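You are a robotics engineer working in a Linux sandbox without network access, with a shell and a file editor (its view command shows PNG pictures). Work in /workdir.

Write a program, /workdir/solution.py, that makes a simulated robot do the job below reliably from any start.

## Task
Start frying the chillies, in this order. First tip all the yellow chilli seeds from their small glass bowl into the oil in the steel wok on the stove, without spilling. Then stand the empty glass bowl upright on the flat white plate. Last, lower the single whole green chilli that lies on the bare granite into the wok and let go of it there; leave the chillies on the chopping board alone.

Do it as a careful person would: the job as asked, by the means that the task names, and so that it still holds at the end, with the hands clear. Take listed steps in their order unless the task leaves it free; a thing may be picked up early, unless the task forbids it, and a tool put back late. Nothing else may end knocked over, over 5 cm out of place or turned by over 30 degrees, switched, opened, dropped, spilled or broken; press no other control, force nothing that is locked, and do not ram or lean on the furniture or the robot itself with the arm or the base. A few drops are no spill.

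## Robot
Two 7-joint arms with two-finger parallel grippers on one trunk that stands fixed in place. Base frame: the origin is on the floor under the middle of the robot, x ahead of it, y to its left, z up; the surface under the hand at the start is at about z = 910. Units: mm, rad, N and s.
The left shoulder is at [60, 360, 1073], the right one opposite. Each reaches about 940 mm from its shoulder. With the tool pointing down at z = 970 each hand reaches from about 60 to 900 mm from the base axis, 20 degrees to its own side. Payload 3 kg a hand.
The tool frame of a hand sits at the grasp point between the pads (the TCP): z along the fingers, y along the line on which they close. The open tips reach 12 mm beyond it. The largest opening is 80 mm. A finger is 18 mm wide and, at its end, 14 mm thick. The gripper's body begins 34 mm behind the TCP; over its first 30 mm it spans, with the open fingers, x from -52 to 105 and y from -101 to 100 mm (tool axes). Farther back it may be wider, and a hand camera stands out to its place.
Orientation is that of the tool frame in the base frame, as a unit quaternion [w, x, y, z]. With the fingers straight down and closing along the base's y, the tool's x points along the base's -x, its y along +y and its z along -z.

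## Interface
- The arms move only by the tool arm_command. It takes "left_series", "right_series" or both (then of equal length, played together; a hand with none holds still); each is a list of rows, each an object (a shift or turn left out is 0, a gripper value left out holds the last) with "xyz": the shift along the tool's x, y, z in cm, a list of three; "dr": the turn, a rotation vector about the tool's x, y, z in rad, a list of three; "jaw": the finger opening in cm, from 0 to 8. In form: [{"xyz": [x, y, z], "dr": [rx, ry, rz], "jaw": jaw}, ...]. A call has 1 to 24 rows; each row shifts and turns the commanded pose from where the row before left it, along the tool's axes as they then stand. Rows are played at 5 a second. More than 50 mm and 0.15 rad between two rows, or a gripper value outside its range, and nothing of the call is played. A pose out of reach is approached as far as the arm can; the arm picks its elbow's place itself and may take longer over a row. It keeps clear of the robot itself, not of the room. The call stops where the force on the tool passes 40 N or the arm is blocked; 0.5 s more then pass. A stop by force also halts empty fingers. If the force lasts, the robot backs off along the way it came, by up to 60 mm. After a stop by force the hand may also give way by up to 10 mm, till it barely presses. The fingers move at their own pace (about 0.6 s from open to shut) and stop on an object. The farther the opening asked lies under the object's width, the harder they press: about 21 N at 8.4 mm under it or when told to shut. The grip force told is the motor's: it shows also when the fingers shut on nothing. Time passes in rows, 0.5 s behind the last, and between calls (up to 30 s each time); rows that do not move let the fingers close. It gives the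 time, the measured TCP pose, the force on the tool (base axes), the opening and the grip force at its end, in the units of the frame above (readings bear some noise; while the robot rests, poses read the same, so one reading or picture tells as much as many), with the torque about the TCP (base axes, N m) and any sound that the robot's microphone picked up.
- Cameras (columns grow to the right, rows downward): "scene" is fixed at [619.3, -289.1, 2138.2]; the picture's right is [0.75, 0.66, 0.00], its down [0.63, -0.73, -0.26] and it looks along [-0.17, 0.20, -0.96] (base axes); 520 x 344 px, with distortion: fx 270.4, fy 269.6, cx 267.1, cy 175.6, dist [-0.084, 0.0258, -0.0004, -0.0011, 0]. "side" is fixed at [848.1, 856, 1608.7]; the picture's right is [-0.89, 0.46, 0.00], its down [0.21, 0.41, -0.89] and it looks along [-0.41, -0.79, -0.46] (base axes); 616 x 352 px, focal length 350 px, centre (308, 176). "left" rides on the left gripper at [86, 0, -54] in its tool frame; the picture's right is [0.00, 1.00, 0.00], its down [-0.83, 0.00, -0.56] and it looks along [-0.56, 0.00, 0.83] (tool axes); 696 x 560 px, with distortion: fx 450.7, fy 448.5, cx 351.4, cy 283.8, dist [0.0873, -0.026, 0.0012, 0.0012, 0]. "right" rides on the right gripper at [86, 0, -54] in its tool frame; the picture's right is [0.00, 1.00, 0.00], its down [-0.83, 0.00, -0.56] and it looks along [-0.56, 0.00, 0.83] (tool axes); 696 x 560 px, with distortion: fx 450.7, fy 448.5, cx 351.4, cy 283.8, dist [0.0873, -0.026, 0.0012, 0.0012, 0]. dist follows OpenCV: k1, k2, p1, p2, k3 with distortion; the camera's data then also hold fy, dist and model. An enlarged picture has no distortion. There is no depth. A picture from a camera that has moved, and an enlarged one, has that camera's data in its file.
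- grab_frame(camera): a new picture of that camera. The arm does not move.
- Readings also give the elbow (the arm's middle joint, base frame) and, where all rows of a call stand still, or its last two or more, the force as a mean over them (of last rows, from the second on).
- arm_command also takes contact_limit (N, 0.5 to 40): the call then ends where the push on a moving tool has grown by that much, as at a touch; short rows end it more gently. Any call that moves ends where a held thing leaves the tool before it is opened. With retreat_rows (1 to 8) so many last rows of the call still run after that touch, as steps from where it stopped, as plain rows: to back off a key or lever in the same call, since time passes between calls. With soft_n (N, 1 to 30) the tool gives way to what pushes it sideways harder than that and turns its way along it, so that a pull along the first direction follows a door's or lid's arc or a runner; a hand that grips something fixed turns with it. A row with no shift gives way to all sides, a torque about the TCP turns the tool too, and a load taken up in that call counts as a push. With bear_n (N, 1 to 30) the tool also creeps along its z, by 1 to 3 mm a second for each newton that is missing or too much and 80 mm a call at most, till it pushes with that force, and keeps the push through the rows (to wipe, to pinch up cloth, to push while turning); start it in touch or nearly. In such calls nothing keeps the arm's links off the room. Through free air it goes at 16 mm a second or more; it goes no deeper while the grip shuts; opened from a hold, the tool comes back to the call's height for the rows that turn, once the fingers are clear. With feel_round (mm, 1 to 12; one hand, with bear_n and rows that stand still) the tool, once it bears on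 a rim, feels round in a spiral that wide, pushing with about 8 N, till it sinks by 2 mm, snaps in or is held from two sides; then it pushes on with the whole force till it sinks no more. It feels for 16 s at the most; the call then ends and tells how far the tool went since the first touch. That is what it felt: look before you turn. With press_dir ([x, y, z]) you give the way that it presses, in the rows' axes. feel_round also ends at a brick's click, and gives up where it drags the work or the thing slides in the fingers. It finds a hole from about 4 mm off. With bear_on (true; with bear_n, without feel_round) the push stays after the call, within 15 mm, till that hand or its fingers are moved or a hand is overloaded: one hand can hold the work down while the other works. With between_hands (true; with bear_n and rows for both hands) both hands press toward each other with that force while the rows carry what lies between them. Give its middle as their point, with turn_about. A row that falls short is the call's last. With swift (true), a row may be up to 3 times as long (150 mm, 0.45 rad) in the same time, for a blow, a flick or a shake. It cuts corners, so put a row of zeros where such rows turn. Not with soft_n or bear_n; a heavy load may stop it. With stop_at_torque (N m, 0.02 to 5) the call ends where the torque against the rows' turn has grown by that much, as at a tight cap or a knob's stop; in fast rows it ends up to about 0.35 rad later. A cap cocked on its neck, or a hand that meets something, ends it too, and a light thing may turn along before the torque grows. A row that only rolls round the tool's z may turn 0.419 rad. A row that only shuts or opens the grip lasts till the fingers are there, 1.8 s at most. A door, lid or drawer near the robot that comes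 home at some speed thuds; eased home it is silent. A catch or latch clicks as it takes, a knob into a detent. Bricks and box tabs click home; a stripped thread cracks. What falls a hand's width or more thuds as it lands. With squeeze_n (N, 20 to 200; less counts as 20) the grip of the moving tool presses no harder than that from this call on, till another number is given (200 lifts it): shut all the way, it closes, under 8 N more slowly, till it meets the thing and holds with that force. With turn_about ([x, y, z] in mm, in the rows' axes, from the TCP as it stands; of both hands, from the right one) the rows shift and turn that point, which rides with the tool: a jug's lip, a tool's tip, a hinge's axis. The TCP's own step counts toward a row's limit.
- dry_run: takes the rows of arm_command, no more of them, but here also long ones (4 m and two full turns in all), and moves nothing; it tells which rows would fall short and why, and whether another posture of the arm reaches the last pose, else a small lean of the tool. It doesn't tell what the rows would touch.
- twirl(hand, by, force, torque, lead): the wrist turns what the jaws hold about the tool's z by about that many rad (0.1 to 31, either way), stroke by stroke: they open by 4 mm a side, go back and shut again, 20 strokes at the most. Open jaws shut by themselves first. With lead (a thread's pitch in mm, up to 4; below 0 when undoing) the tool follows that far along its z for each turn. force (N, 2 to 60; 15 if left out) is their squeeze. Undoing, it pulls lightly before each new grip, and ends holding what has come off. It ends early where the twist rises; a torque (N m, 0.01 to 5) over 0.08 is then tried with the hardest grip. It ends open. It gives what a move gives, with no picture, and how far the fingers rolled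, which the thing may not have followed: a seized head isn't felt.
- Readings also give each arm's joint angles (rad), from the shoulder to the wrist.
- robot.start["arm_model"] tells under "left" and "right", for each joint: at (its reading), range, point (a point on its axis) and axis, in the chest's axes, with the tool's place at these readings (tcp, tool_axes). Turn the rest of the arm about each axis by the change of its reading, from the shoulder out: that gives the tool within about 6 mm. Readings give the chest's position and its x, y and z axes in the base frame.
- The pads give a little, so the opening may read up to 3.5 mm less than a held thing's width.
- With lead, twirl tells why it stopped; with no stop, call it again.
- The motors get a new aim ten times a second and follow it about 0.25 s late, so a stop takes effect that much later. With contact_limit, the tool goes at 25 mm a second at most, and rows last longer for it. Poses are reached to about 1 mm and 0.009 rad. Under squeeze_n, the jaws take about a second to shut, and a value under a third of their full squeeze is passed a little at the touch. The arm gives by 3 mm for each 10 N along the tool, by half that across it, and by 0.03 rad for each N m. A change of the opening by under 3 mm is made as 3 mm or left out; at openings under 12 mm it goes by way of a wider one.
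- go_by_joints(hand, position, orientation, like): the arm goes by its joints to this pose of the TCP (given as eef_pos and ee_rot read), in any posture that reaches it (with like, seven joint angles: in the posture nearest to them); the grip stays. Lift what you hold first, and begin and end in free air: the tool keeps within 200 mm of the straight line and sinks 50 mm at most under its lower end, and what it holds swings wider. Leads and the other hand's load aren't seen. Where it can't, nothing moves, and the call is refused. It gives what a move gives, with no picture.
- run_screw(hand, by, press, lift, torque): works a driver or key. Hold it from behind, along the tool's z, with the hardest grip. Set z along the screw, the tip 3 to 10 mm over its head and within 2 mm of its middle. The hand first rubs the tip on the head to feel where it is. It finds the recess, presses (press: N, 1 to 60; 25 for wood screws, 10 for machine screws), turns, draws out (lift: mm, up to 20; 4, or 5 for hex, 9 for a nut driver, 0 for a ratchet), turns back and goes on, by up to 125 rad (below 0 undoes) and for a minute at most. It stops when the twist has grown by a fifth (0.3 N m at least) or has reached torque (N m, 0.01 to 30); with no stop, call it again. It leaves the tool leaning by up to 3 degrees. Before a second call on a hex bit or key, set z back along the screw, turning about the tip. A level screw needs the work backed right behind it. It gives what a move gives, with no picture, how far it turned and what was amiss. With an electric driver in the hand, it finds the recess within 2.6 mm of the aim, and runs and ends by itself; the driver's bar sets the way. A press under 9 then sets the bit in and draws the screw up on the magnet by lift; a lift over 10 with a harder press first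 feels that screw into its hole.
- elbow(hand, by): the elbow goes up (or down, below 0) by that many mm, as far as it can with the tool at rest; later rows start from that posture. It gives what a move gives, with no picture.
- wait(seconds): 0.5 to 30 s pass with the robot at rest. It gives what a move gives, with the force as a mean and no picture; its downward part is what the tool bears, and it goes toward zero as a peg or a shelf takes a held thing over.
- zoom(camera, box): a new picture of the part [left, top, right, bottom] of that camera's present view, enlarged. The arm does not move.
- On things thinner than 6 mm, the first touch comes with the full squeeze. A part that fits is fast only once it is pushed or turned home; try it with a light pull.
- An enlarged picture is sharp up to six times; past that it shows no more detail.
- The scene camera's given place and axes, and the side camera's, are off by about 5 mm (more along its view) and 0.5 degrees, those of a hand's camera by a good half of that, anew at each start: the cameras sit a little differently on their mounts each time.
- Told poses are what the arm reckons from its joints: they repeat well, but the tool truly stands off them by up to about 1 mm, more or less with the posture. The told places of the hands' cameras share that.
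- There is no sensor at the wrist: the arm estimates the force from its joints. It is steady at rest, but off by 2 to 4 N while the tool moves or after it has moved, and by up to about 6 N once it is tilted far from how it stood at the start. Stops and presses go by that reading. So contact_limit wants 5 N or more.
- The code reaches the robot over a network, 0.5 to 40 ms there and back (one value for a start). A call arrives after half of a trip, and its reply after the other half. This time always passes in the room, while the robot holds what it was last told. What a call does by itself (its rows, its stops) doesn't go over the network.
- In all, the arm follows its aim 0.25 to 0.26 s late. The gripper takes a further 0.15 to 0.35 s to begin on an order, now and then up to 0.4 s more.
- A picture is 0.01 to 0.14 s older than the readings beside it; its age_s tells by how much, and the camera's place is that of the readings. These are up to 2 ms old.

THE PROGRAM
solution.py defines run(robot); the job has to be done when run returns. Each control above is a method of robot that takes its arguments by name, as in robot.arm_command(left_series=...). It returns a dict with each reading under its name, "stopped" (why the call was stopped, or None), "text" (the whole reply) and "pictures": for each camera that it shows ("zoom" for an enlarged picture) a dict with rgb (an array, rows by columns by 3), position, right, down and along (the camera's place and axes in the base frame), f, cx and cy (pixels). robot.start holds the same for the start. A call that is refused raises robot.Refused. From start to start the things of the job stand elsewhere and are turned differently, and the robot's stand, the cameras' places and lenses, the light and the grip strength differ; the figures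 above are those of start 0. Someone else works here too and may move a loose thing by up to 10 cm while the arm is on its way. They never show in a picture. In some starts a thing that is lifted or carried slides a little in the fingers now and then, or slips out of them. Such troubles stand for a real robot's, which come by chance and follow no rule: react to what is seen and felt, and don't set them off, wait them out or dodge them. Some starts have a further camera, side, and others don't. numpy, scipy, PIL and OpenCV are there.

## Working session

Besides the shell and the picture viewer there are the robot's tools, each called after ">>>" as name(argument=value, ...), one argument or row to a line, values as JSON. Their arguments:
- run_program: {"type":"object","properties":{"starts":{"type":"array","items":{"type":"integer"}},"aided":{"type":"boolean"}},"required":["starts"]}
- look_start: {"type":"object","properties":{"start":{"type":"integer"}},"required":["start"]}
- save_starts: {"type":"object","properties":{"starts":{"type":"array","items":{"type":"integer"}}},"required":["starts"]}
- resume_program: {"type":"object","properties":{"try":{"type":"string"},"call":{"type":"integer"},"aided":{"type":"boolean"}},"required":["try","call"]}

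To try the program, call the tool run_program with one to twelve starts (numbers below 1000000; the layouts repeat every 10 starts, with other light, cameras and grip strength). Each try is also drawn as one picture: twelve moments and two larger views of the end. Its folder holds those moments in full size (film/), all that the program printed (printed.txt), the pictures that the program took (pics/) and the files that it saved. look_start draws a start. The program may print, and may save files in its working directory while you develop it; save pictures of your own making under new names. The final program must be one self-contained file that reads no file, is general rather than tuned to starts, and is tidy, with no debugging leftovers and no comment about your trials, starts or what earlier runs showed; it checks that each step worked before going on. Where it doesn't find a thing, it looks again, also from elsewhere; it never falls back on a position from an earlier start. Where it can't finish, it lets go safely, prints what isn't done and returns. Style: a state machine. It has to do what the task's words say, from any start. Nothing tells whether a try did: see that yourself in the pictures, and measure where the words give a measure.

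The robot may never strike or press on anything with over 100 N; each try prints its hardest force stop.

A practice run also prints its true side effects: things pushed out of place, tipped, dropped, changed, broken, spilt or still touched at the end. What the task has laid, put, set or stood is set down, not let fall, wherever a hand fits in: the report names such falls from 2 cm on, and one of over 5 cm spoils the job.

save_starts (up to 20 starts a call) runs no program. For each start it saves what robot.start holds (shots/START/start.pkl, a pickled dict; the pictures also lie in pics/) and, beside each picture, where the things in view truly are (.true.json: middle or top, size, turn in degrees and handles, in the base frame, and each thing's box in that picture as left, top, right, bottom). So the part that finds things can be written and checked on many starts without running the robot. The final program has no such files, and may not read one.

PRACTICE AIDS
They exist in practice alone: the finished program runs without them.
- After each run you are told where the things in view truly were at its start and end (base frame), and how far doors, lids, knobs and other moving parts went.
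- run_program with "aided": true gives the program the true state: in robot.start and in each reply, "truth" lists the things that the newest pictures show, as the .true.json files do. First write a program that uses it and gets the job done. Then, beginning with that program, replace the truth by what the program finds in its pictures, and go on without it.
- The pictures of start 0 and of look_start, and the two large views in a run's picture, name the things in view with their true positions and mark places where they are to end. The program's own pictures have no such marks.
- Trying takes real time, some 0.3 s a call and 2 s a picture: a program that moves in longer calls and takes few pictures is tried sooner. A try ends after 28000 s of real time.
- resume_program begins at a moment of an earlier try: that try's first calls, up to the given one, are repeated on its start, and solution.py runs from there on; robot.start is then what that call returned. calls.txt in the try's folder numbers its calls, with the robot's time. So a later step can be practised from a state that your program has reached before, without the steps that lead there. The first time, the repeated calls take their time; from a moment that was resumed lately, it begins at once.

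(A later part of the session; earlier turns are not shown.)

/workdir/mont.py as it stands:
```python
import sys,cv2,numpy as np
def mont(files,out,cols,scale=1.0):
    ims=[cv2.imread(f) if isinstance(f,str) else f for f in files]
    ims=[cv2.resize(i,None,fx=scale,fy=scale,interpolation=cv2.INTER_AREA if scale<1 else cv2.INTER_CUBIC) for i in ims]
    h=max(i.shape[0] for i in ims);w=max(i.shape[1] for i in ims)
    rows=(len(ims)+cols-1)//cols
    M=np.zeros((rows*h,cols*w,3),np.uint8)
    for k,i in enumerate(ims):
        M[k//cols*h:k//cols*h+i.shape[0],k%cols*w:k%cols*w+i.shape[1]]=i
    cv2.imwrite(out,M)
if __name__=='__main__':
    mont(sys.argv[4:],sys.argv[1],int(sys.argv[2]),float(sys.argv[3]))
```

View /workdir/v/a.png

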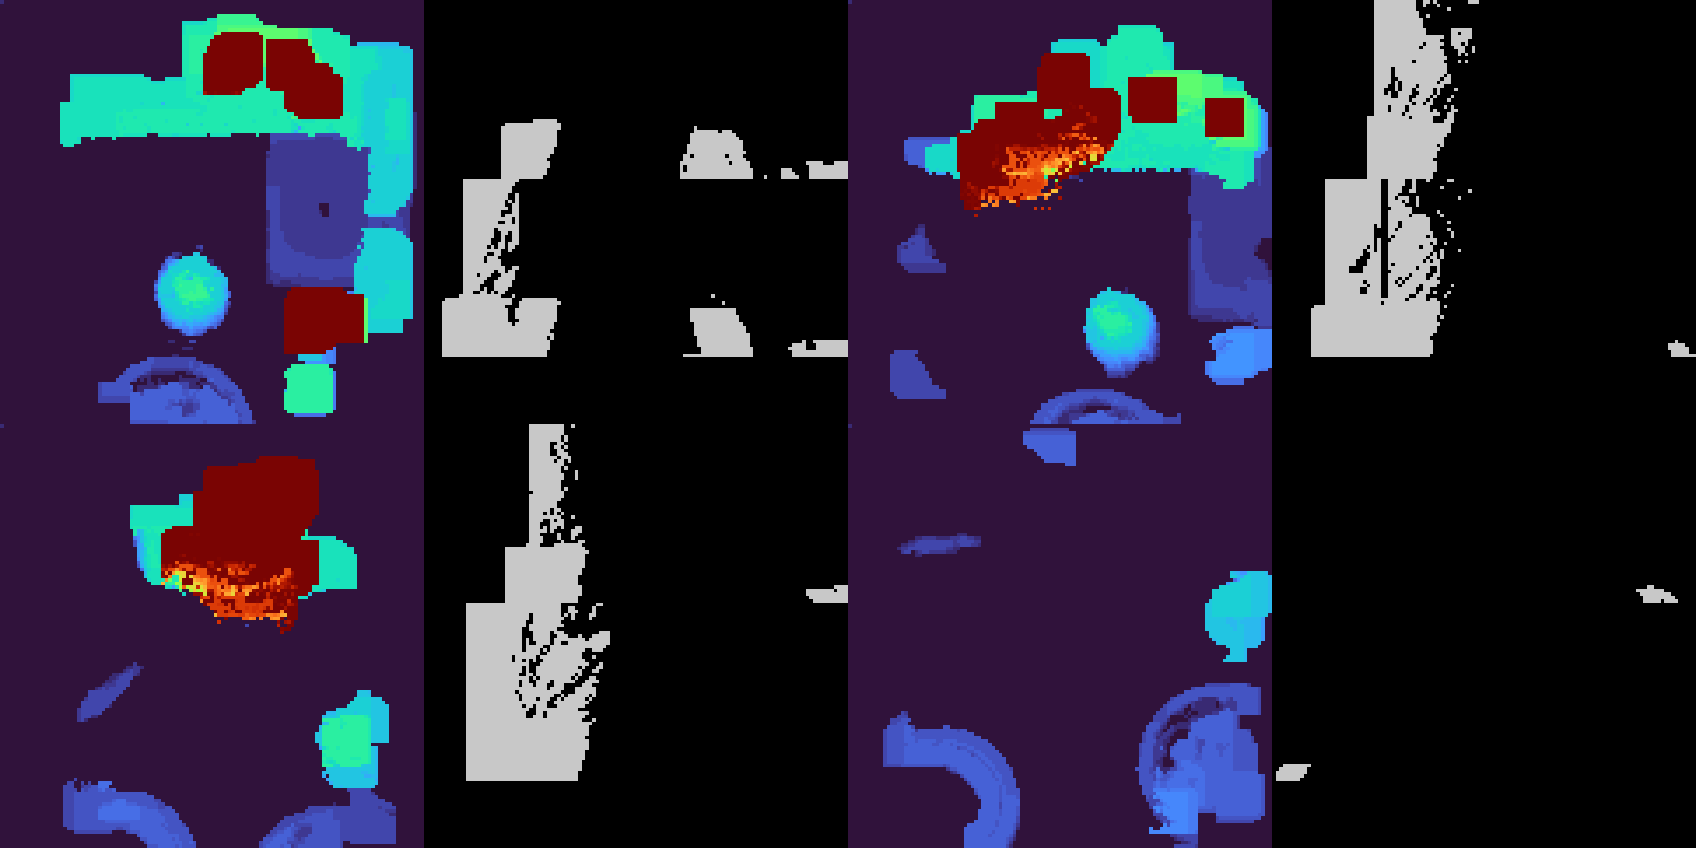

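```bash
cd /workdir && ls && wc -l src/*.py && cat src/a_head.py src/b_see.py
```

```text
devlib.py
e1.py
e2.py
e3.py
e4.py
kin.py
mont.py
p1.py
p2.py
p3.py
p4.py
pics
runs
shots
solution.py
src
start0
t1.py
tab.py
tdet.py
tmap.py
v
vis.py
   72 src/a_head.py
  214 src/b_see.py
  163 src/c_map.py
  118 src/d_arm.py
  567 total
"""Start frying the chillies: seeds into the wok, bowl onto the plate, green chilli into the wok.

The left arm does the work; the right one stands aside and watches the wok. Things are found in
pictures, their surroundings are mapped by stereo, and each move is checked for reach and
clearance before it is made. Lengths are in mm and angles in degrees, unless said otherwise.
"""
import itertools
from dataclasses import dataclass

import cv2
import numpy as np
from scipy import ndimage
from scipy.optimize import least_squares
from scipy.spatial.transform import Rotation

UP = np.array([0.0, 0.0, 1.0])
NOMINAL_LEVEL = 910.0            # the counter's height, until it has been measured
WORK_MIDDLE, WORK_HALF = np.array([550.0, 50.0]), 660.0    # the square in which things are sought

# Shapes. Heights count from the counter.
BOWL_RIM, BOWL_EDGES = 36.5, (36.5, 32.3)       # the bead's height; its outer and inner radius
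PLATE_RIM, PLATE_FLOOR, PLATE_RADIUS = 19.0, 5.5, 99.0
CHILLI_LENGTH, CHILLI_RADIUS = 123.0, 9.0
WOK_RIM, WOK_EDGES = 204.0, (149.0, 142.0)
WOK_PROFILE = ([0, 55, 80, 95, 111, 122, 132, 140, 150], [113, 113, 119, 129, 147, 165, 185, 206, 206])
WOK_GRIPS = (196.0, 222.0)                      # how far out and how high the two grips stand
SKIMMER_FOOT, SKIMMER_TIP = (15.0, 134.0), (250.0, 278.0)   # its handle's ends: out from the middle, up
SKIMMER_DISC = (-23.0, 49.0, 123.0)             # middle along the handle, radius, height


# ---------------------------------------------------------------- geometry

def unit(v):
    return v / np.linalg.norm(v, axis=-1, keepdims=True)


def heading(angle):
    """The level unit vector at this angle from the base's x axis."""
    a = np.radians(angle)
    return np.stack([np.cos(a), np.sin(a), np.zeros_like(a)], -1)


def bearing(v):
    return float(np.degrees(np.arctan2(v[1], v[0])))


def wrap(angle, period=360.0):
    return (angle + period / 2) % period - period / 2


def turn(axis, angle):
    return Rotation.from_rotvec(unit(np.asarray(axis, float)) * np.radians(angle)).as_matrix()


def angle_between(a, b):
    return float(np.degrees(Rotation.from_matrix(a.T @ b).magnitude()))


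def at_height(p, z):
    return np.array([p[0], p[1], z], float)


def apart(a, b):
    """The level distance between two points."""
    return float(np.hypot(a[0] - b[0], a[1] - b[1]))


def tool_axes(yaw, lean=0.0):
    """Fingers down, camera looking toward yaw; with lean > 0 the hand leans to the camera's side."""
    return turn(UP, yaw) @ turn([0, 1, 0], -lean) @ np.diag([-1.0, 1.0, -1.0])


# ---------------------------------------------------------------- pictures

class View:
    """A picture with its camera; mount is the camera's error (shift, and turn in rad, in its own axes)."""

    def __init__(self, picture, on_hand=True, mount=np.zeros(6)):
        self.picture, self.rgb = picture, np.ascontiguousarray(picture["rgb"])
        self.on_hand = on_hand
        axes = Rotation.from_matrix(np.c_[picture["right"], picture["down"], picture["along"]]).as_matrix()
        self.eye = np.asarray(picture["position"], float) + axes @ mount[:3]
        self.axes = axes @ Rotation.from_rotvec(mount[3:]).as_matrix()
        self.lens = np.array([[picture["f"], 0, picture["cx"]],
                              [0, picture.get("fy", picture["f"]), picture["cy"]], [0, 0, 1]], float)
        self.dist = np.array(picture.get("dist", np.zeros(5)), float)

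    def project(self, points):
        local = (np.asarray(points, float) - self.eye) @ self.axes
        depth = np.maximum(local[..., 2], 1e-3)
        x, y = np.clip(local[..., 0] / depth, -2, 2), np.clip(local[..., 1] / depth, -2, 2)
        k1, k2, p1, p2, k3 = self.dist
        r2 = np.minimum(x * x + y * y, 2.0)
        gain = 1 + r2 * (k1 + r2 * (k2 + r2 * k3))
        u = x * gain + 2 * p1 * x * y + p2 * (r2 + 2 * x * x)
        v = y * gain + p1 * (r2 + 2 * y * y) + 2 * p2 * x * y
        return np.stack([u * self.lens[0, 0] + self.lens[0, 2], v * self.lens[1, 1] + self.lens[1, 2]], -1)

    def cast(self, pixels, z):
        """Where the rays of these pixels meet the level plane at z."""
        flat = cv2.undistortPoints(np.asarray(pixels, float).reshape(-1, 1, 2), self.lens, self.dist)[:, 0]
        rays = np.c_[flat, np.ones(len(flat))] @ self.axes.T
        return self.eye + rays * ((z - self.eye[2]) / rays[:, 2])[:, None]

    def sample(self, points):
        """Colours at a grid of points, and which of them are in the picture and not behind a finger."""
        u, v = np.moveaxis(self.project(points).astype(np.float32), -1, 0)
        rows, columns = self.rgb.shape[:2]
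        seen = (u > 1) & (u < columns - 2) & (v > 1) & (v < rows - 2)
        if self.on_hand:
            f, cx, cy = self.lens[0, 0], self.lens[0, 2], self.lens[1, 2]
            seen &= (v < cy + 0.25 * f) | (np.abs(u - cx) < 0.32 * f)
        colours = cv2.remap(self.rgb, u, v, cv2.INTER_LINEAR, borderMode=cv2.BORDER_REPLICATE)
        return colours.astype(np.float32), seen

    def flatten(self, middle, z, half, cell):
        """The picture laid out on the level plane at z (columns along x, rows along y)."""
        steps = np.arange(-half, half + cell / 2, cell)
        x, y = np.meshgrid(middle[0] + steps, middle[1] + steps)
        points = np.stack([x, y, np.full_like(x, z)], -1)
        return (*self.sample(points), points)

    def pixel_size(self, point):
        return np.linalg.norm(point - self.eye) / self.lens[0, 0]


def blur(image, sigma):
    return cv2.GaussianBlur(image, (0, 0), sigma)


def shade(colours):
    """Brightness on a scale on which the exposure makes little difference."""
    return np.log(colours.mean(-1) + 12)


def grow(mask, cells):
    size = 2 * int(round(cells)) + 1
    return cv2.dilate(mask.astype(np.uint8), cv2.getStructuringElement(cv2.MORPH_ELLIPSE, (size, size))) > 0


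def yellow(colours):
    r, g, b = np.moveaxis(colours + 6, -1, 0)
    return (b < 0.62 * g) & (r < 1.36 * g) & (r > 0.93 * g) & (g > 70)


def green(colours):
    r, g, b = np.moveaxis(colours + 6, -1, 0)
    return (g > 1.1 * r) & (g > 1.22 * b) & (g > 32)


def ring_scores(view, middle, z, edges, reach, cell, sign=False):
    """For each place within reach of middle, how much of these circles shows as an edge there (up to 1).

    With sign, only edges that are brighter on their inside count.
    """
    pad = int(max(edges) / cell) + 3
    colours, seen, points = view.flatten(middle, z, reach + pad * cell, cell)
    smooth = blur(shade(colours), max(0.8, 0.6 * view.pixel_size(at_height(middle, z)) / cell))
    gx, gy = cv2.Sobel(smooth, -1, 1, 0) / 8, cv2.Sobel(smooth, -1, 0, 1) / 8
    weight = seen / np.sqrt(gx * gx + gy * gy + 0.025 ** 2)
    gx, gy = gx * weight, gy * weight
    x, y = np.meshgrid(*[np.arange(-pad, pad + 1.0)] * 2)
    ring = sum(np.exp(-2 * (np.hypot(x, y) - r / cell) ** 2) for r in edges)
    ring, angle = ring / ring.sum(), np.arctan2(y, x)
    if sign:
        parts = [(gx, -np.cos(angle)), (gy, -np.sin(angle))]
    else:
        parts = [(gx * gx - gy * gy, np.cos(2 * angle)), (2 * gx * gy, np.sin(2 * angle))]
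    scores = sum(cv2.filter2D(image.astype(np.float32), -1, (ring * wave).astype(np.float32))
                 for image, wave in parts)
    return scores[pad:-pad, pad:-pad], points[pad:-pad, pad:-pad]


def best_ring(view, middle, z, edges, reach, cell, sign=False):
    """The middle and the score of the best such circle."""
    scores, points = ring_scores(view, middle, z, edges, reach, cell, sign)
    best = np.unravel_index(scores.argmax(), scores.shape)
    return points[best], float(scores[best])


def around(view, middle, radii):
    """The colours that can be seen on circles round a point."""
    points = middle + np.asarray(radii, float)[:, None, None] * heading(np.arange(0.0, 360.0, 5.0))
    colours, seen = view.sample(points)
    return colours[seen]


def find_wok(view, level, near=None):
    """The middle of the wok's rim, or None."""
    middle, reach = (WORK_MIDDLE, WORK_HALF) if near is None else (near, 130.0)
    z = level + WOK_RIM
    middle, score = best_ring(view, middle, z, WOK_EDGES[:1], reach, 4.0, sign=True)
    inside = around(view, middle, [60, 90, 120])
    if score < 0.4 or len(inside) < 100 or np.median(np.ptp(inside, axis=1) / (inside.max(1) + 12)) > 0.3:
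        return None
    return best_ring(view, middle, z, WOK_EDGES[:1], 6.0, 1.0, sign=True)[0]


def find_skimmer(views, wok, level):
    """The direction in which the skimmer's handle leaves the wok: a bright bar that rises over the rim."""
    angles, out = np.arange(0.0, 360.0, 1.0), np.arange(165.0, 240.0, 5.0)
    height = level + np.interp(out, *zip(SKIMMER_FOOT, SKIMMER_TIP))
    line = at_height(wok, 0) + heading(angles)[:, None] * out[:, None] + height[:, None] * UP
    across = heading(angles + 90)[:, None]
    contrast = np.zeros(len(angles))
    for view in views:
        (bar, a), (left, b), (right, c) = (view.sample(line + side * across) for side in (0, -22, 22))
        step = np.clip(shade(bar) - np.maximum(shade(left), shade(right)), -0.6, 0.6)
        contrast += (step * (a & b & c)).mean(1) / len(views)
    contrast = ndimage.gaussian_filter1d(contrast, 2.0, mode="wrap")
    return float(wrap(angles[contrast.argmax()])) if contrast.max() > 0.12 else None


def find_plate(view, level, near=None):
    """The middle of the flat white plate, or None."""
    middle, reach = (WORK_MIDDLE, WORK_HALF) if near is None else (near, 130.0)
    z = level + PLATE_RIM
    scores, points = ring_scores(view, middle, z, [PLATE_RADIUS], reach, 4.0, sign=True)
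    peaks = (scores == ndimage.maximum_filter(scores, 21)) & (scores > 0.45)
    for middle in points[peaks][np.argsort(-scores[peaks])]:
        face, outside = around(view, middle, [50, 65, 80, 90]), around(view, middle, [112, 120])
        if len(face) < 120 or len(outside) < 50:
            continue
        if np.percentile(face.min(1), 15) > max(90, 1.15 * np.median(outside.min(1))) \
                and np.percentile(face.min(1), 15) > 0.7 * np.percentile(face.min(1), 85):
            return best_ring(view, middle, z, [PLATE_RADIUS], 6.0, 1.0, sign=True)[0]
    return None


def find_seeds(view, level, near=None):
    """The middles of the yellow patches that could be the heap of seeds, likeliest first."""
    middle, half = (WORK_MIDDLE, WORK_HALF) if near is None else (near, 160.0)
    colours, seen, points = view.flatten(middle, level + 14, half, 2.0)
    share = blur((yellow(colours) & seen).astype(np.float32), 3.0)
    labels, count = ndimage.label(share > 0.35)
    found = []
    for label in range(1, count + 1):
        patch = points[labels == label]
        area, spread = 4.0 * len(patch), np.ptp(patch[:, :2], axis=0)
        if area > 500 and spread.max() < 85:
            found.append((abs(np.log(area / 2000)) + np.log(spread.max() / spread.min()), patch.mean(0)))
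    return [middle for _, middle in sorted(found, key=lambda item: item[0])]


def find_bowl(view, floor, near, reach):
    """The middle of the rim of the bowl that stands upright on floor, or None."""
    z = floor + BOWL_RIM
    middle, _ = best_ring(view, near, z, BOWL_EDGES, reach, 1.2)
    middle, score = best_ring(view, middle, z, BOWL_EDGES, 3.0, 0.4)
    return middle if score > 0.2 else None


@dataclass
class Chilli:
    middle: np.ndarray      # where it is to be gripped
    direction: float        # from the thick end toward the tip
    ends: tuple             # how far it reaches from there along that direction, back and forth


def find_chilli(view, floor, near=None, on_granite=True):
    """The whole green chilli that lies by itself, or None."""
    middle, half = (WORK_MIDDLE, WORK_HALF) if near is None else (near, 200.0)
    colours, seen, points = view.flatten(middle, floor + CHILLI_RADIUS, half, 1.5)
    mask = green(blur(colours, 0.8)) & seen
    labels, count = ndimage.label(~grow(~grow(mask, 2), 2))
    found = []
    for label in np.flatnonzero(np.bincount(labels.ravel())[1:] > 200) + 1:
        patch = labels == label
        body = points[patch]
        middle = body.mean(0)
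        axis = np.linalg.svd(body - middle, full_matrices=False)[2][0]
        along = (body - middle) @ axis
        length = np.ptp(along)
        width = 1.5 ** 2 * len(body) / length
        if not (0.65 < length / CHILLI_LENGTH < 1.25 and 6 < width < 26 and seen[grow(patch, 3)].all()):
            continue
        ground = colours[grow(patch, 22) & ~grow(patch, 6) & seen]
        if on_granite and (green(ground).mean() > 0.1 or np.percentile(ground.min(1), 25) > 150):
            continue
        if np.mean(along ** 3) < 0:
            axis, along = -axis, -along
        core = body[np.abs(along) < 20]
        found.append((abs(length - CHILLI_LENGTH), Chilli(core.mean(0), bearing(axis), (along.min(), along.max()))))
    return min(found, key=lambda item: item[0])[1] if found else None
```

```bash
cd /workdir && cat src/c_map.py src/d_arm.py
```

```text
# ---------------------------------------------------------------- stereo

def fine_detail(view, middle, level, half):
    """The texture of the picture laid out on the counter at 1 mm a cell, and where it is seen."""
    colours, seen, points = view.flatten(middle, level, half, 1.0)
    image = shade(colours)
    return blur(image, 1.0) - blur(image, 5.0), seen, points


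def match_granite(views, middle, level):
    """For each two views, the pixels that show the same specks of the counter."""
    half, patch, search = 240, 15, 20
    span = patch + search
    flats = [fine_detail(view, middle, level, half) for view in views]
    usable = [ndimage.minimum_filter(seen, 2 * span + 1) for _, seen, _ in flats]
    places = list(itertools.product(range(span + 5, 2 * half - span, 32), repeat=2))
    matches = []
    for i, j in itertools.combinations(range(len(views)), 2):
        here, there = [], []
        for y, x in places:
            if not (usable[i][y, x] and usable[j][y, x]):
                continue
            scores = cv2.matchTemplate(flats[j][0][y - span:y + span + 1, x - span:x + span + 1],
                                       flats[i][0][y - patch:y + patch + 1, x - patch:x + patch + 1],
                                       cv2.TM_CCOEFF_NORMED)
            _, best, _, (u, v) = cv2.minMaxLoc(scores)
            rival = cv2.circle(scores.copy(), (u, v), 5, 0, -1).max()
            if best < 0.5 or rival > 0.7 * best or min(u, v) == 0 or max(u, v) == 2 * search:
                continue
            du, dv = ((a - b) / min(2 * (a + b - 2 * best), -1e-6) for a, b in
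                      ((scores[v, u - 1], scores[v, u + 1]), (scores[v - 1, u], scores[v + 1, u])))
            here.append(flats[i][2][y, x])
            there.append(here[-1] + [u + du - search, v + dv - search, 0])
        if here:
            matches.append((i, j, views[i].project(here), views[j].project(there)))
    return matches


def calibrate(pictures, middle, level):
    """Fit the camera's mount, the counter's height and a little slack in each pose to the granite's specks.

    Gives the corrected views, the mount and the height, or None if too little granite shows.
    """
    matches = match_granite([View(picture) for picture in pictures], middle, level)
    if sum(len(a) for _, _, a, _ in matches) < 60:
        return None
    mount_spread, pose_spread = np.repeat([3.0, 0.005], 3), np.repeat([0.6, 0.001], 3)

    def unpack(x):
        mount, slack = x[1:7] * mount_spread, x[7:].reshape(-1, 6) * pose_spread
        return [View(p, mount=mount + s) for p, s in zip(pictures, slack)], mount, level + 5 * x[0]

    def misfit(x, scale):
        views, _, z = unpack(x)
        errors = np.concatenate([(views[j].project(views[i].cast(a, z)) - b).ravel() for i, j, a, b in matches])
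        return np.r_[scale * np.sign(errors) * np.sqrt(np.log1p((errors / scale) ** 2)), x]

    x = np.zeros(7 + 6 * len(pictures))
    for scale in (8.0, 2.0, 0.7):
        x = least_squares(misfit, x, args=(scale,), max_nfev=15).x
    return unpack(x)


def first_surfaces(views, middle, level, half, cell):
    """Plane sweep: for each view, how high each of its rays first meets something (inf where unsure).

    A ray is indexed by the cell in which it would reach the counter.
    """
    flats = [[np.ascontiguousarray(image[::cell, ::cell], np.float32)
              for image in fine_detail(view, middle, level, half)[:2]] for view in views]
    eyes = [(view.eye[:2] - middle[:2] + half) / cell for view in views]
    heights = np.arange(-3.0, 240.0, 3.0)
    results = []
    for i, (image, seen) in enumerate(flats):
        power = cv2.blur(image * image, (7, 7)) + 1e-4
        scores = []
        for height in heights:
            shrink = [1 - height / (view.eye[2] - level) for view in views]
            likeness = []
            for j in set(range(len(views))) - {i}:
                shift = eyes[j] + (eyes[i] * (1 - shrink[i]) - eyes[j]) / shrink[j]
                warp = np.c_[np.eye(2) * shrink[i] / shrink[j], shift]
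                other, both = (cv2.warpAffine(a, warp, a.shape, flags=cv2.INTER_LINEAR | cv2.WARP_INVERSE_MAP)
                               for a in flats[j])
                norm = np.sqrt(power * (cv2.blur(other * other, (7, 7)) + 1e-4))
                likeness.append(cv2.blur(image * other, (7, 7)) / norm * (both > 0.99))
            scores.append(cv2.blur(np.sort(likeness, axis=0)[-3:].mean(0), (3, 3)))
        scores = np.array(scores)
        top, best = heights[scores.argmax(0)], scores.max(0)
        rival = np.where(heights[:, None, None] > top + 12, scores, 0).max(0)
        results.append(np.where((seen > 0) & (best > 0.55) & (best - rival > 0.1), top, np.inf))
    return results


class Clutter:
    """What stands on the counter round a place, as a field of distances."""

    HALF, CELL, HEIGHT = 300.0, 5.0, 250.0

    def __init__(self, views, middle, level, ignore):
        """ignore(points) marks the space of the thing that is to be handled."""
        half, cell = 380, 2
        self.corner = np.array([middle[0] - self.HALF, middle[1] - self.HALF, level + 8])
        shape = np.array([2 * self.HALF, 2 * self.HALF, self.HEIGHT]) // self.CELL + 1
        voxels = self.corner + self.CELL * np.moveaxis(np.indices(shape.astype(int)), 0, -1)
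        height = voxels[..., 2] - level
        hits, passes = np.zeros(height.shape, int), np.zeros(height.shape, int)
        for view, top in zip(views, first_surfaces(views, middle, level, half, cell)):
            eye, rise = view.eye[:2], view.eye[2] - level
            feet = eye + (voxels[..., :2] - eye) / (1 - height / rise)[..., None]
            columns, rows = np.moveaxis(np.rint((feet - middle[:2] + half) / cell).astype(int) + 1, -1, 0)
            met = np.pad(top, 1, constant_values=np.inf)[rows.clip(0, len(top) + 1), columns.clip(0, len(top) + 1)]
            hits += (np.abs(height - met) < 5) & (met > 7)
            passes += height > met + 7
        own = ignore(voxels)
        surface = (hits >= 2) & (hits > passes) & ~own
        labels, _ = ndimage.label(surface, np.ones((3, 3, 3)))
        surface &= np.bincount(labels.ravel())[labels] >= 12
        # Space that no ray crossed counts as solid if it lies under or beside a surface.
        roof = ndimage.maximum_filter((surface * height).max(2), 11)
        roof[roof > 110] = np.inf
        self.solid = (surface | ((passes < 2) & (height <= roof[..., None]))) & ~own
        self.solid[0, 0, 0] = True
        self.field = ndimage.distance_transform_edt(~self.solid) * self.CELL

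    def distance(self, points):
        cells = np.moveaxis((points - self.corner) / self.CELL, -1, 0)
        beyond = np.maximum(points[..., 2] - self.corner[2] - self.HEIGHT, 0)
        return np.hypot(ndimage.map_coordinates(self.field, cells, order=1, mode="nearest"), beyond) \
            + 1e3 * (np.abs(points[..., :2] - self.corner[:2] - self.HALF).max(-1) > self.HALF)


class Wok:
    """The wok with the skimmer that lies in it."""

    def __init__(self, middle, skimmer, level):
        self.foot, self.skimmer = at_height(middle, level), skimmer
        out, up = np.indices((500, 500))
        body = (out <= WOK_PROFILE[0][-1]) & (up <= np.interp(out, *WOK_PROFILE))
        grips = (out > 150) & (out <= WOK_GRIPS[0]) & (up <= np.minimum(WOK_GRIPS[1], out + 56))
        self.fields = [ndimage.distance_transform_edt(~solid) - ndimage.distance_transform_edt(solid)
                       for solid in (body, body | grips)]

    def point(self, out, angle, up):
        return self.foot + out * heading(angle) + up * UP

    def steel_distance(self, points, grips=True):
        """With grips, a ring all round the rim stands in for the two grips."""
        local = points - self.foot
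        cells = np.stack([np.hypot(local[..., 0], local[..., 1]), local[..., 2]])
        return ndimage.map_coordinates(self.fields[grips], cells, order=1, mode="nearest")

    def skimmer_distance(self, points):
        foot, tip = (self.point(out, self.skimmer, up) for out, up in (SKIMMER_FOOT, SKIMMER_TIP))
        share = np.clip((points - foot) @ (tip - foot) / np.sum((tip - foot) ** 2), 0, 1)
        handle = np.linalg.norm(points - foot - share[..., None] * (tip - foot), axis=-1) - 12
        out, radius, up = SKIMMER_DISC
        local = points - self.point(out, self.skimmer, up)
        over = local[..., 2] - 0.17 * local @ heading(self.skimmer)
        beside = np.hypot(local[..., 0], local[..., 1]) - radius
        return np.minimum(handle, np.hypot(np.maximum(beside, 0), np.maximum(over, 0)))


# ---------------------------------------------------------------- the arm's shape and reach

def hand_balls(jaw):
    """Balls (x, y, z, radius in the tool frame) that cover the hand, its camera and the wrist."""
    balls = [(0, y, z, 21) for y in range(-80, 81, 20) for z in (-55, -88)]
    balls += [(x, y, -40, 7) for x in (-14, 14) for y in (-95, -75, -55, -30, 0, 30, 55, 75, 95)]
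    balls += [(x, y, z, 7) for x in (-14, 14) for y in (-95, 95) for z in (-58, -76, -100)]
    balls += [(-44, y, z, 10) for y in (-9, 9) for z in (-52, -72)]
    balls += [(95, 0, -65, 21), (55, 0, -85, 9), (0, 64, -130, 26), (0, -92, -112, 12), (0, -65, -120, 10)]
    balls += [(0, 0, z, 46) for z in (-130, -160, -190, -220, -250)]
    for side in (-1, 1):
        balls += [(0, side * (jaw / 2 + 7), 3, 9), (0, side * (jaw / 2 + 17), -22, 11)]
    return np.array(balls, float)


def bowl_balls(rim, up):
    """Balls that cover the bowl, given its rim's middle and its axis in the tool frame."""
    across = np.cross([0, 1, 0], up)
    ring = [np.cos(a) * across + np.sin(a) * np.array([0, 1, 0]) for a in np.arange(12) * np.pi / 6]
    return np.array([[*(rim + out * side - down * up), 6] for side in ring for out, down in ((32, 3), (20, 31))])


def clearance(poses, balls, *fields):
    """For each pose, how far these balls of the tool frame stay from the nearest thing in the fields."""
    places, axes = (np.array(part) for part in zip(*poses))
    centres = places[:, None] + balls[:, :3] @ axes.transpose(0, 2, 1)
    return np.min([(field(centres) - balls[:, 3]).min(1) for field in fields], axis=0)


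def sweep(start, goal, step=30.0, long_way=False):
    """Poses from start (left out) to goal: a straight line, a turn about the vertical and a swing."""
    (p0, r0), (p1, r1) = start, goal
    _, _, z, w = Rotation.from_matrix(r1 @ r0.T).as_quat()
    twist = wrap(np.degrees(2 * np.arctan2(z, w)))
    swing = Rotation.from_matrix(turn(UP, -twist) @ r1 @ r0.T).as_rotvec()
    if long_way:
        twist -= np.copysign(360, twist)
    amount = np.radians(abs(twist)) + np.linalg.norm(swing)
    count = int(max(np.linalg.norm(p1 - p0) / step, amount / min(0.14, step / 250))) + 1
    return [(p0 + s * (p1 - p0), turn(UP, s * twist) @ Rotation.from_rotvec(s * swing).as_matrix() @ r0)
            for s in np.arange(1, count + 1) / count]


def through(poses, step=30.0):
    """The sweeps from the first of these poses through all the others."""
    return [pose for a, b in zip(poses, poses[1:]) for pose in sweep(a, b, step)]


class Chain:
    """The kinematics of one arm, from the robot's own model of its joints."""

    def __init__(self, start, hand):
        model = start["arm_model"][hand]
        chest, frame = np.array(start["chest position"], float), np.array(start["chest axes"], float)
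        self.zero = np.array(model["at"])
        self.low, self.high = np.array(model["range"]).T
        self.points = np.array(model["point"]) @ frame + chest
        self.axes = unit(np.array(model["axis"]) @ frame)
        self.tcp = np.array(model["tcp"]) @ frame + chest
        self.tool = Rotation.from_matrix((np.array(model["tool_axes"]) @ frame).T).as_matrix()
        self.shoulder = self.points[0]
        self.soft_low, self.soft_high = self.low + 0.12, self.high - 0.12
        self.soft_low[3], self.soft_high[3] = 0.62, self.high[3] - 0.06    # the elbow: neither straight nor folded

    def forward(self, joints):
        """The TCP's place and axes, and each joint's point and axis."""
        turns = Rotation.from_rotvec(self.axes * (joints - self.zero)[:, None]).as_matrix()
        turned, shift = np.eye(3), np.zeros(3)
        points, axes = np.empty((7, 3)), np.empty((7, 3))
        for i in range(7):
            points[i], axes[i] = turned @ self.points[i] + shift, turned @ self.axes[i]
            turned = turned @ turns[i]
            shift = points[i] - turned @ self.points[i]
        return turned @ self.tcp + shift, turned @ self.tool, points, axes

    def solve(self, joints, pose):
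        """The nearest posture that reaches a nearby pose, or None."""
        for _ in range(10):
            place, tool, points, axes = self.forward(joints)
            error = np.r_[(pose[0] - place) / 1000, 0.3 * Rotation.from_matrix(pose[1] @ tool.T).as_rotvec()]
            if np.abs(error).max() < 6e-4:
                return joints
            jacobian = np.vstack([np.cross(axes, place - points).T / 1000, 0.3 * axes.T])
            step = jacobian.T @ np.linalg.solve(jacobian @ jacobian.T + 1e-5 * np.eye(6), error)
            joints = joints + step * min(1, 0.3 / np.abs(step).max())
        return None

    def follow(self, joints, poses, *fields):
        """The posture after following the poses, or None if a joint nears its end or the forearm a thing."""
        low, high = np.minimum(self.soft_low, joints - 0.02), np.maximum(self.soft_high, joints + 0.02)
        balls = []
        for pose in poses:
            solved = self.solve(joints, pose)
            if solved is None or np.any(solved < low) or np.any(solved > high) or np.abs(solved - joints).max() > 0.5:
                return None
            joints = solved
            _, _, points, axes = self.forward(joints)
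            elbow, wrist = points[3], points[4]
            balls += [(*wrist, 60), (*(wrist - 80 * axes[5]), 52)]
            balls += [(*(wrist + share * (elbow - wrist) - 30 * axes[5]), 75) for share in (0.3, 0.6)]
        balls = np.array(balls)
        return joints if all((field(balls[:, :3]) - balls[:, 3]).min() > 5 for field in fields) else None

    def route(self, joints, start, goal, *fields, step=45.0):
        """A sweep to the goal that the arm can follow, either way round, and the posture after it; or None."""
        for long_way in (False, True):
            poses = sweep(start, goal, step, long_way)
            after = self.follow(joints, poses, *fields)
            if after is not None:
                return poses, after
        return None

    def within(self, place, reach):
        """The place, drawn toward the shoulder's axis until it is no farther from it than reach."""
        away = at_height(place - self.shoulder, 0)
        return place - away * max(0.0, 1 - reach / np.linalg.norm(away))
```

```bash
cd /workdir && cat devlib.py e4.py tmap.py; ls runs; nproc
```

```text
import numpy as np, cv2, pickle, time
from scipy.spatial.transform import Rotation as Rot, Slerp
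def quat_to_R(q): return Rot.from_quat([q[1],q[2],q[3],q[0]]).as_matrix()
def R_to_quat(R):
    x,y,z,w=Rot.from_matrix(R).as_quat(); return [float(w),float(x),float(y),float(z)]
def rot(axis,a): 
    axis=np.asarray(axis,float); return Rot.from_rotvec(axis/np.linalg.norm(axis)*a).as_matrix()
DOWN=np.diag([-1.,1,-1])
def toolR(yaw,tilt=0.):
    # fingers lean toward heading yaw by tilt; camera is on the side opposite to heading (below when tilt>0)
    return rot([0,0,1],np.radians(yaw))@rot([0,1,0],-np.radians(tilt))@DOWN
CAMP=np.array([86.,0,-54]); CAMR=np.array([[0,1,0],[-.8285,0,-.56],[-.56,0,.8285]]).T
def look_pose(eye,target,right):
    a=np.array(target,float)-eye; a/=np.linalg.norm(a); r=np.array(right,float); r-=a*(r@a); r/=np.linalg.norm(r)
    C=np.c_[r,np.cross(a,r),a]; R=C@CAMR.T; R=Rot.from_matrix(R).as_matrix()
    return np.array(eye,float)-R@CAMP,R
class Dev:
    def __init__(s,robot): s.r=robot; s.last=robot.start; s.n=0; s.log=[]
    def pose(s,h): return np.array(s.last[h+'_eef_pos'],float),quat_to_R(s.last[h+'_ee_rot'])
    def keep(s,r):
        s.last={**s.last,**r}; return r
    def path(s,h,poses,step=40.,turn=.12,jaw=None,**kw):
        p,R=s.pose(h); rows=[]
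        for p1,R1 in poses:
            p1=np.array(p1,float); rv=Rot.from_matrix(R.T@R1).as_rotvec()
            n=max(1,int(np.ceil(max(np.linalg.norm(p1-p)/step,np.linalg.norm(rv)/turn))))
            d=(p1-p)/n
            for i in range(n):
                row={'xyz':(R.T@d/10).tolist(),'dr':(rv/n).tolist()}
                if jaw is not None: row['jaw']=jaw/10
                rows.append(row); R=R@Rot.from_rotvec(rv/n).as_matrix()
            p=p1
        for i in range(0,len(rows),24):
            r=s.keep(s.r.arm_command(**{h+'_series':rows[i:i+24]},**kw))
            if r['stopped']: print('STOP',r['stopped']); break
        q,Q=s.pose(h); print(h,'t',s.last['t'],'at',q,'err',np.round(q-poses[-1][0],1),round(np.degrees(Rot.from_matrix(Q.T@poses[-1][1]).magnitude()),2),'F',s.last[h+'_contact_force'],'w',s.last[h+'_gripper_width'],s.last[h+'_gripper_force'],'q',s.last[h+'_joint angles'],'pics',list(r.get('pictures',{})))
        return r
    def move(s,h,p,R,**kw): return s.path(h,[(np.array(p,float),R)],**kw)
    def jaw(s,h,w,**kw):
        r=s.keep(s.r.arm_command(**{h+'_series':[{'jaw':w/10}]},**kw)); print('jaw',r[h+'_gripper_width'],r[h+'_gripper_force'],r['stopped']); return r
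    def snap(s,cam,name,box=None):
        r=s.r.grab_frame(camera=cam) if box is None else s.r.zoom(camera=cam,box=[int(b) for b in box])
        pic=dict(r['pictures'][cam if box is None else 'zoom'])
        pic['read']={k:v for k,v in s.last.items() if k not in('pictures','text','arm_model')}
        if 'truth' in r: pic['truth']=r['truth']
        pickle.dump(pic,open(name+'.pkl','wb')); cv2.imwrite(name+'.png',pic['rgb'][...,::-1]); return pic
def unit(v): return v/np.linalg.norm(v,axis=-1,keepdims=True)
def hd(a): return np.array([np.cos(np.radians(a)),np.sin(np.radians(a)),0])
def track(c,q,p1,R1):
    p,R,_,_=c.forward(q)
    rv=Rot.from_matrix(R.T@R1).as_rotvec(); n=int(max(np.linalg.norm(p1-p)/40,np.linalg.norm(rv)/.12))+1
    for i in range(1,n+1):
        q=c.solve(q,p+(p1-p)*i/n,R@Rot.from_rotvec(rv*i/n).as_matrix())
        if q is None or q[3]<.6 or (np.minimum(q-c.low,c.high-q)<.08).any(): return None
    return q
def view(d,c,h,eye,target,yaw,name):
    sh=c.points[0]
    for back in range(0,300,30):
        e=eye-back*unit((eye-sh)*[1,1,0])
        for dy in (0,-20,20,-40,40):
            p,R=look_pose(e,target,hd(yaw+dy+90))
            if track(c,np.array(d.last[h+'_joint angles']),p,R) is not None:
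                print(name,back,dy); d.move(h,p,R,step=48,turn=.145); return d.snap(h,name)
    print('no view',name)
def run(robot):
    d=Dev(robot); T={t['name']:t for t in robot.start['truth']}
    b=np.array(T['chilli seed bowl']['centre']); w=np.array(T['steel kadai']['centre']); c=np.array(T['chilli']['centre']); pl=np.array(T['serving plate']['centre'])
    cl,cr=Chain(robot.start,'left'),Chain(robot.start,'right')
    view(d,cr,'right',w+[-170,60,370],w,0,'w0')
    view(d,cr,'right',w+[-140,-140,370],w,20,'w1')
    d.move('right',[300,-480,1400],toolR(20)); d.snap('right','w2')
    g=b*[1,1,0]+[0,0,910]
    out=np.degrees(np.arctan2(b[1]-360,b[0]-60))
    view(d,cl,'left',np.array([330,250,1450.]),[480,250,910],0,'o0')
    for k,(az,r,yaw) in enumerate([(180,220,-10),(110,190,-50),(50,140,-100),(0,0,-130),(-50,140,-160),(-110,190,-130)]):
        view(d,cl,'left',g+r*hd(out+az)+[0,0,420],g,out+yaw,'m%d'%k)
import pickle,time
from mont import mont
exec(''.join(open(f'src/{f}.py').read() for f in ('a_head','b_see','c_map','d_arm')))
ims=[]
for n in (3,9,8,4):
    pics=[pickle.load(open(f'runs/005_start{n}/m{k}.pkl','rb')) for k in range(6)]
    T={t['name']:t for t in pics[0]['truth']}
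    b=np.array(T['chilli seed bowl']['centre'])
    t=time.time(); V,m,z=calibrate(pics,b,910.)
    print([ (np.round(r-b,1)[:2].tolist() if r is not None else None) for r in [find_bowl(v,z,b+[7,5,0],30) for v in V]],[round(best_ring(v,b,z+BOWL_RIM,BOWL_EDGES,3,.4)[1],2) for v in V])
    C=Clutter(V,b,z,lambda P:(np.hypot(P[...,0]-b[0],P[...,1]-b[1])<52)&(P[...,2]<z+58)); print(time.time()-t)
    pickle.dump((C.__dict__,b,z,T),open(f'v/c{n}.pkl','wb'))
    H=(C.solid*(np.arange(C.solid.shape[2])*5+8)).max(2).T
    ims.append(cv2.resize(cv2.applyColorMap(np.clip(H,0,255).astype('u1'),cv2.COLORMAP_TURBO),None,fx=3.5,fy=3.5,interpolation=0))
    ims.append(cv2.resize(np.vstack([np.dstack([C.solid[k].T[::-1]*200]*3) for k in (48,60)]).astype('u1'),None,fx=3.5,fy=3.5,interpolation=0))
mont(ims,'v/a.png',4)
002_start0
003_start2
004_start0
005_start3
005_start4
005_start8
005_start9
2
```

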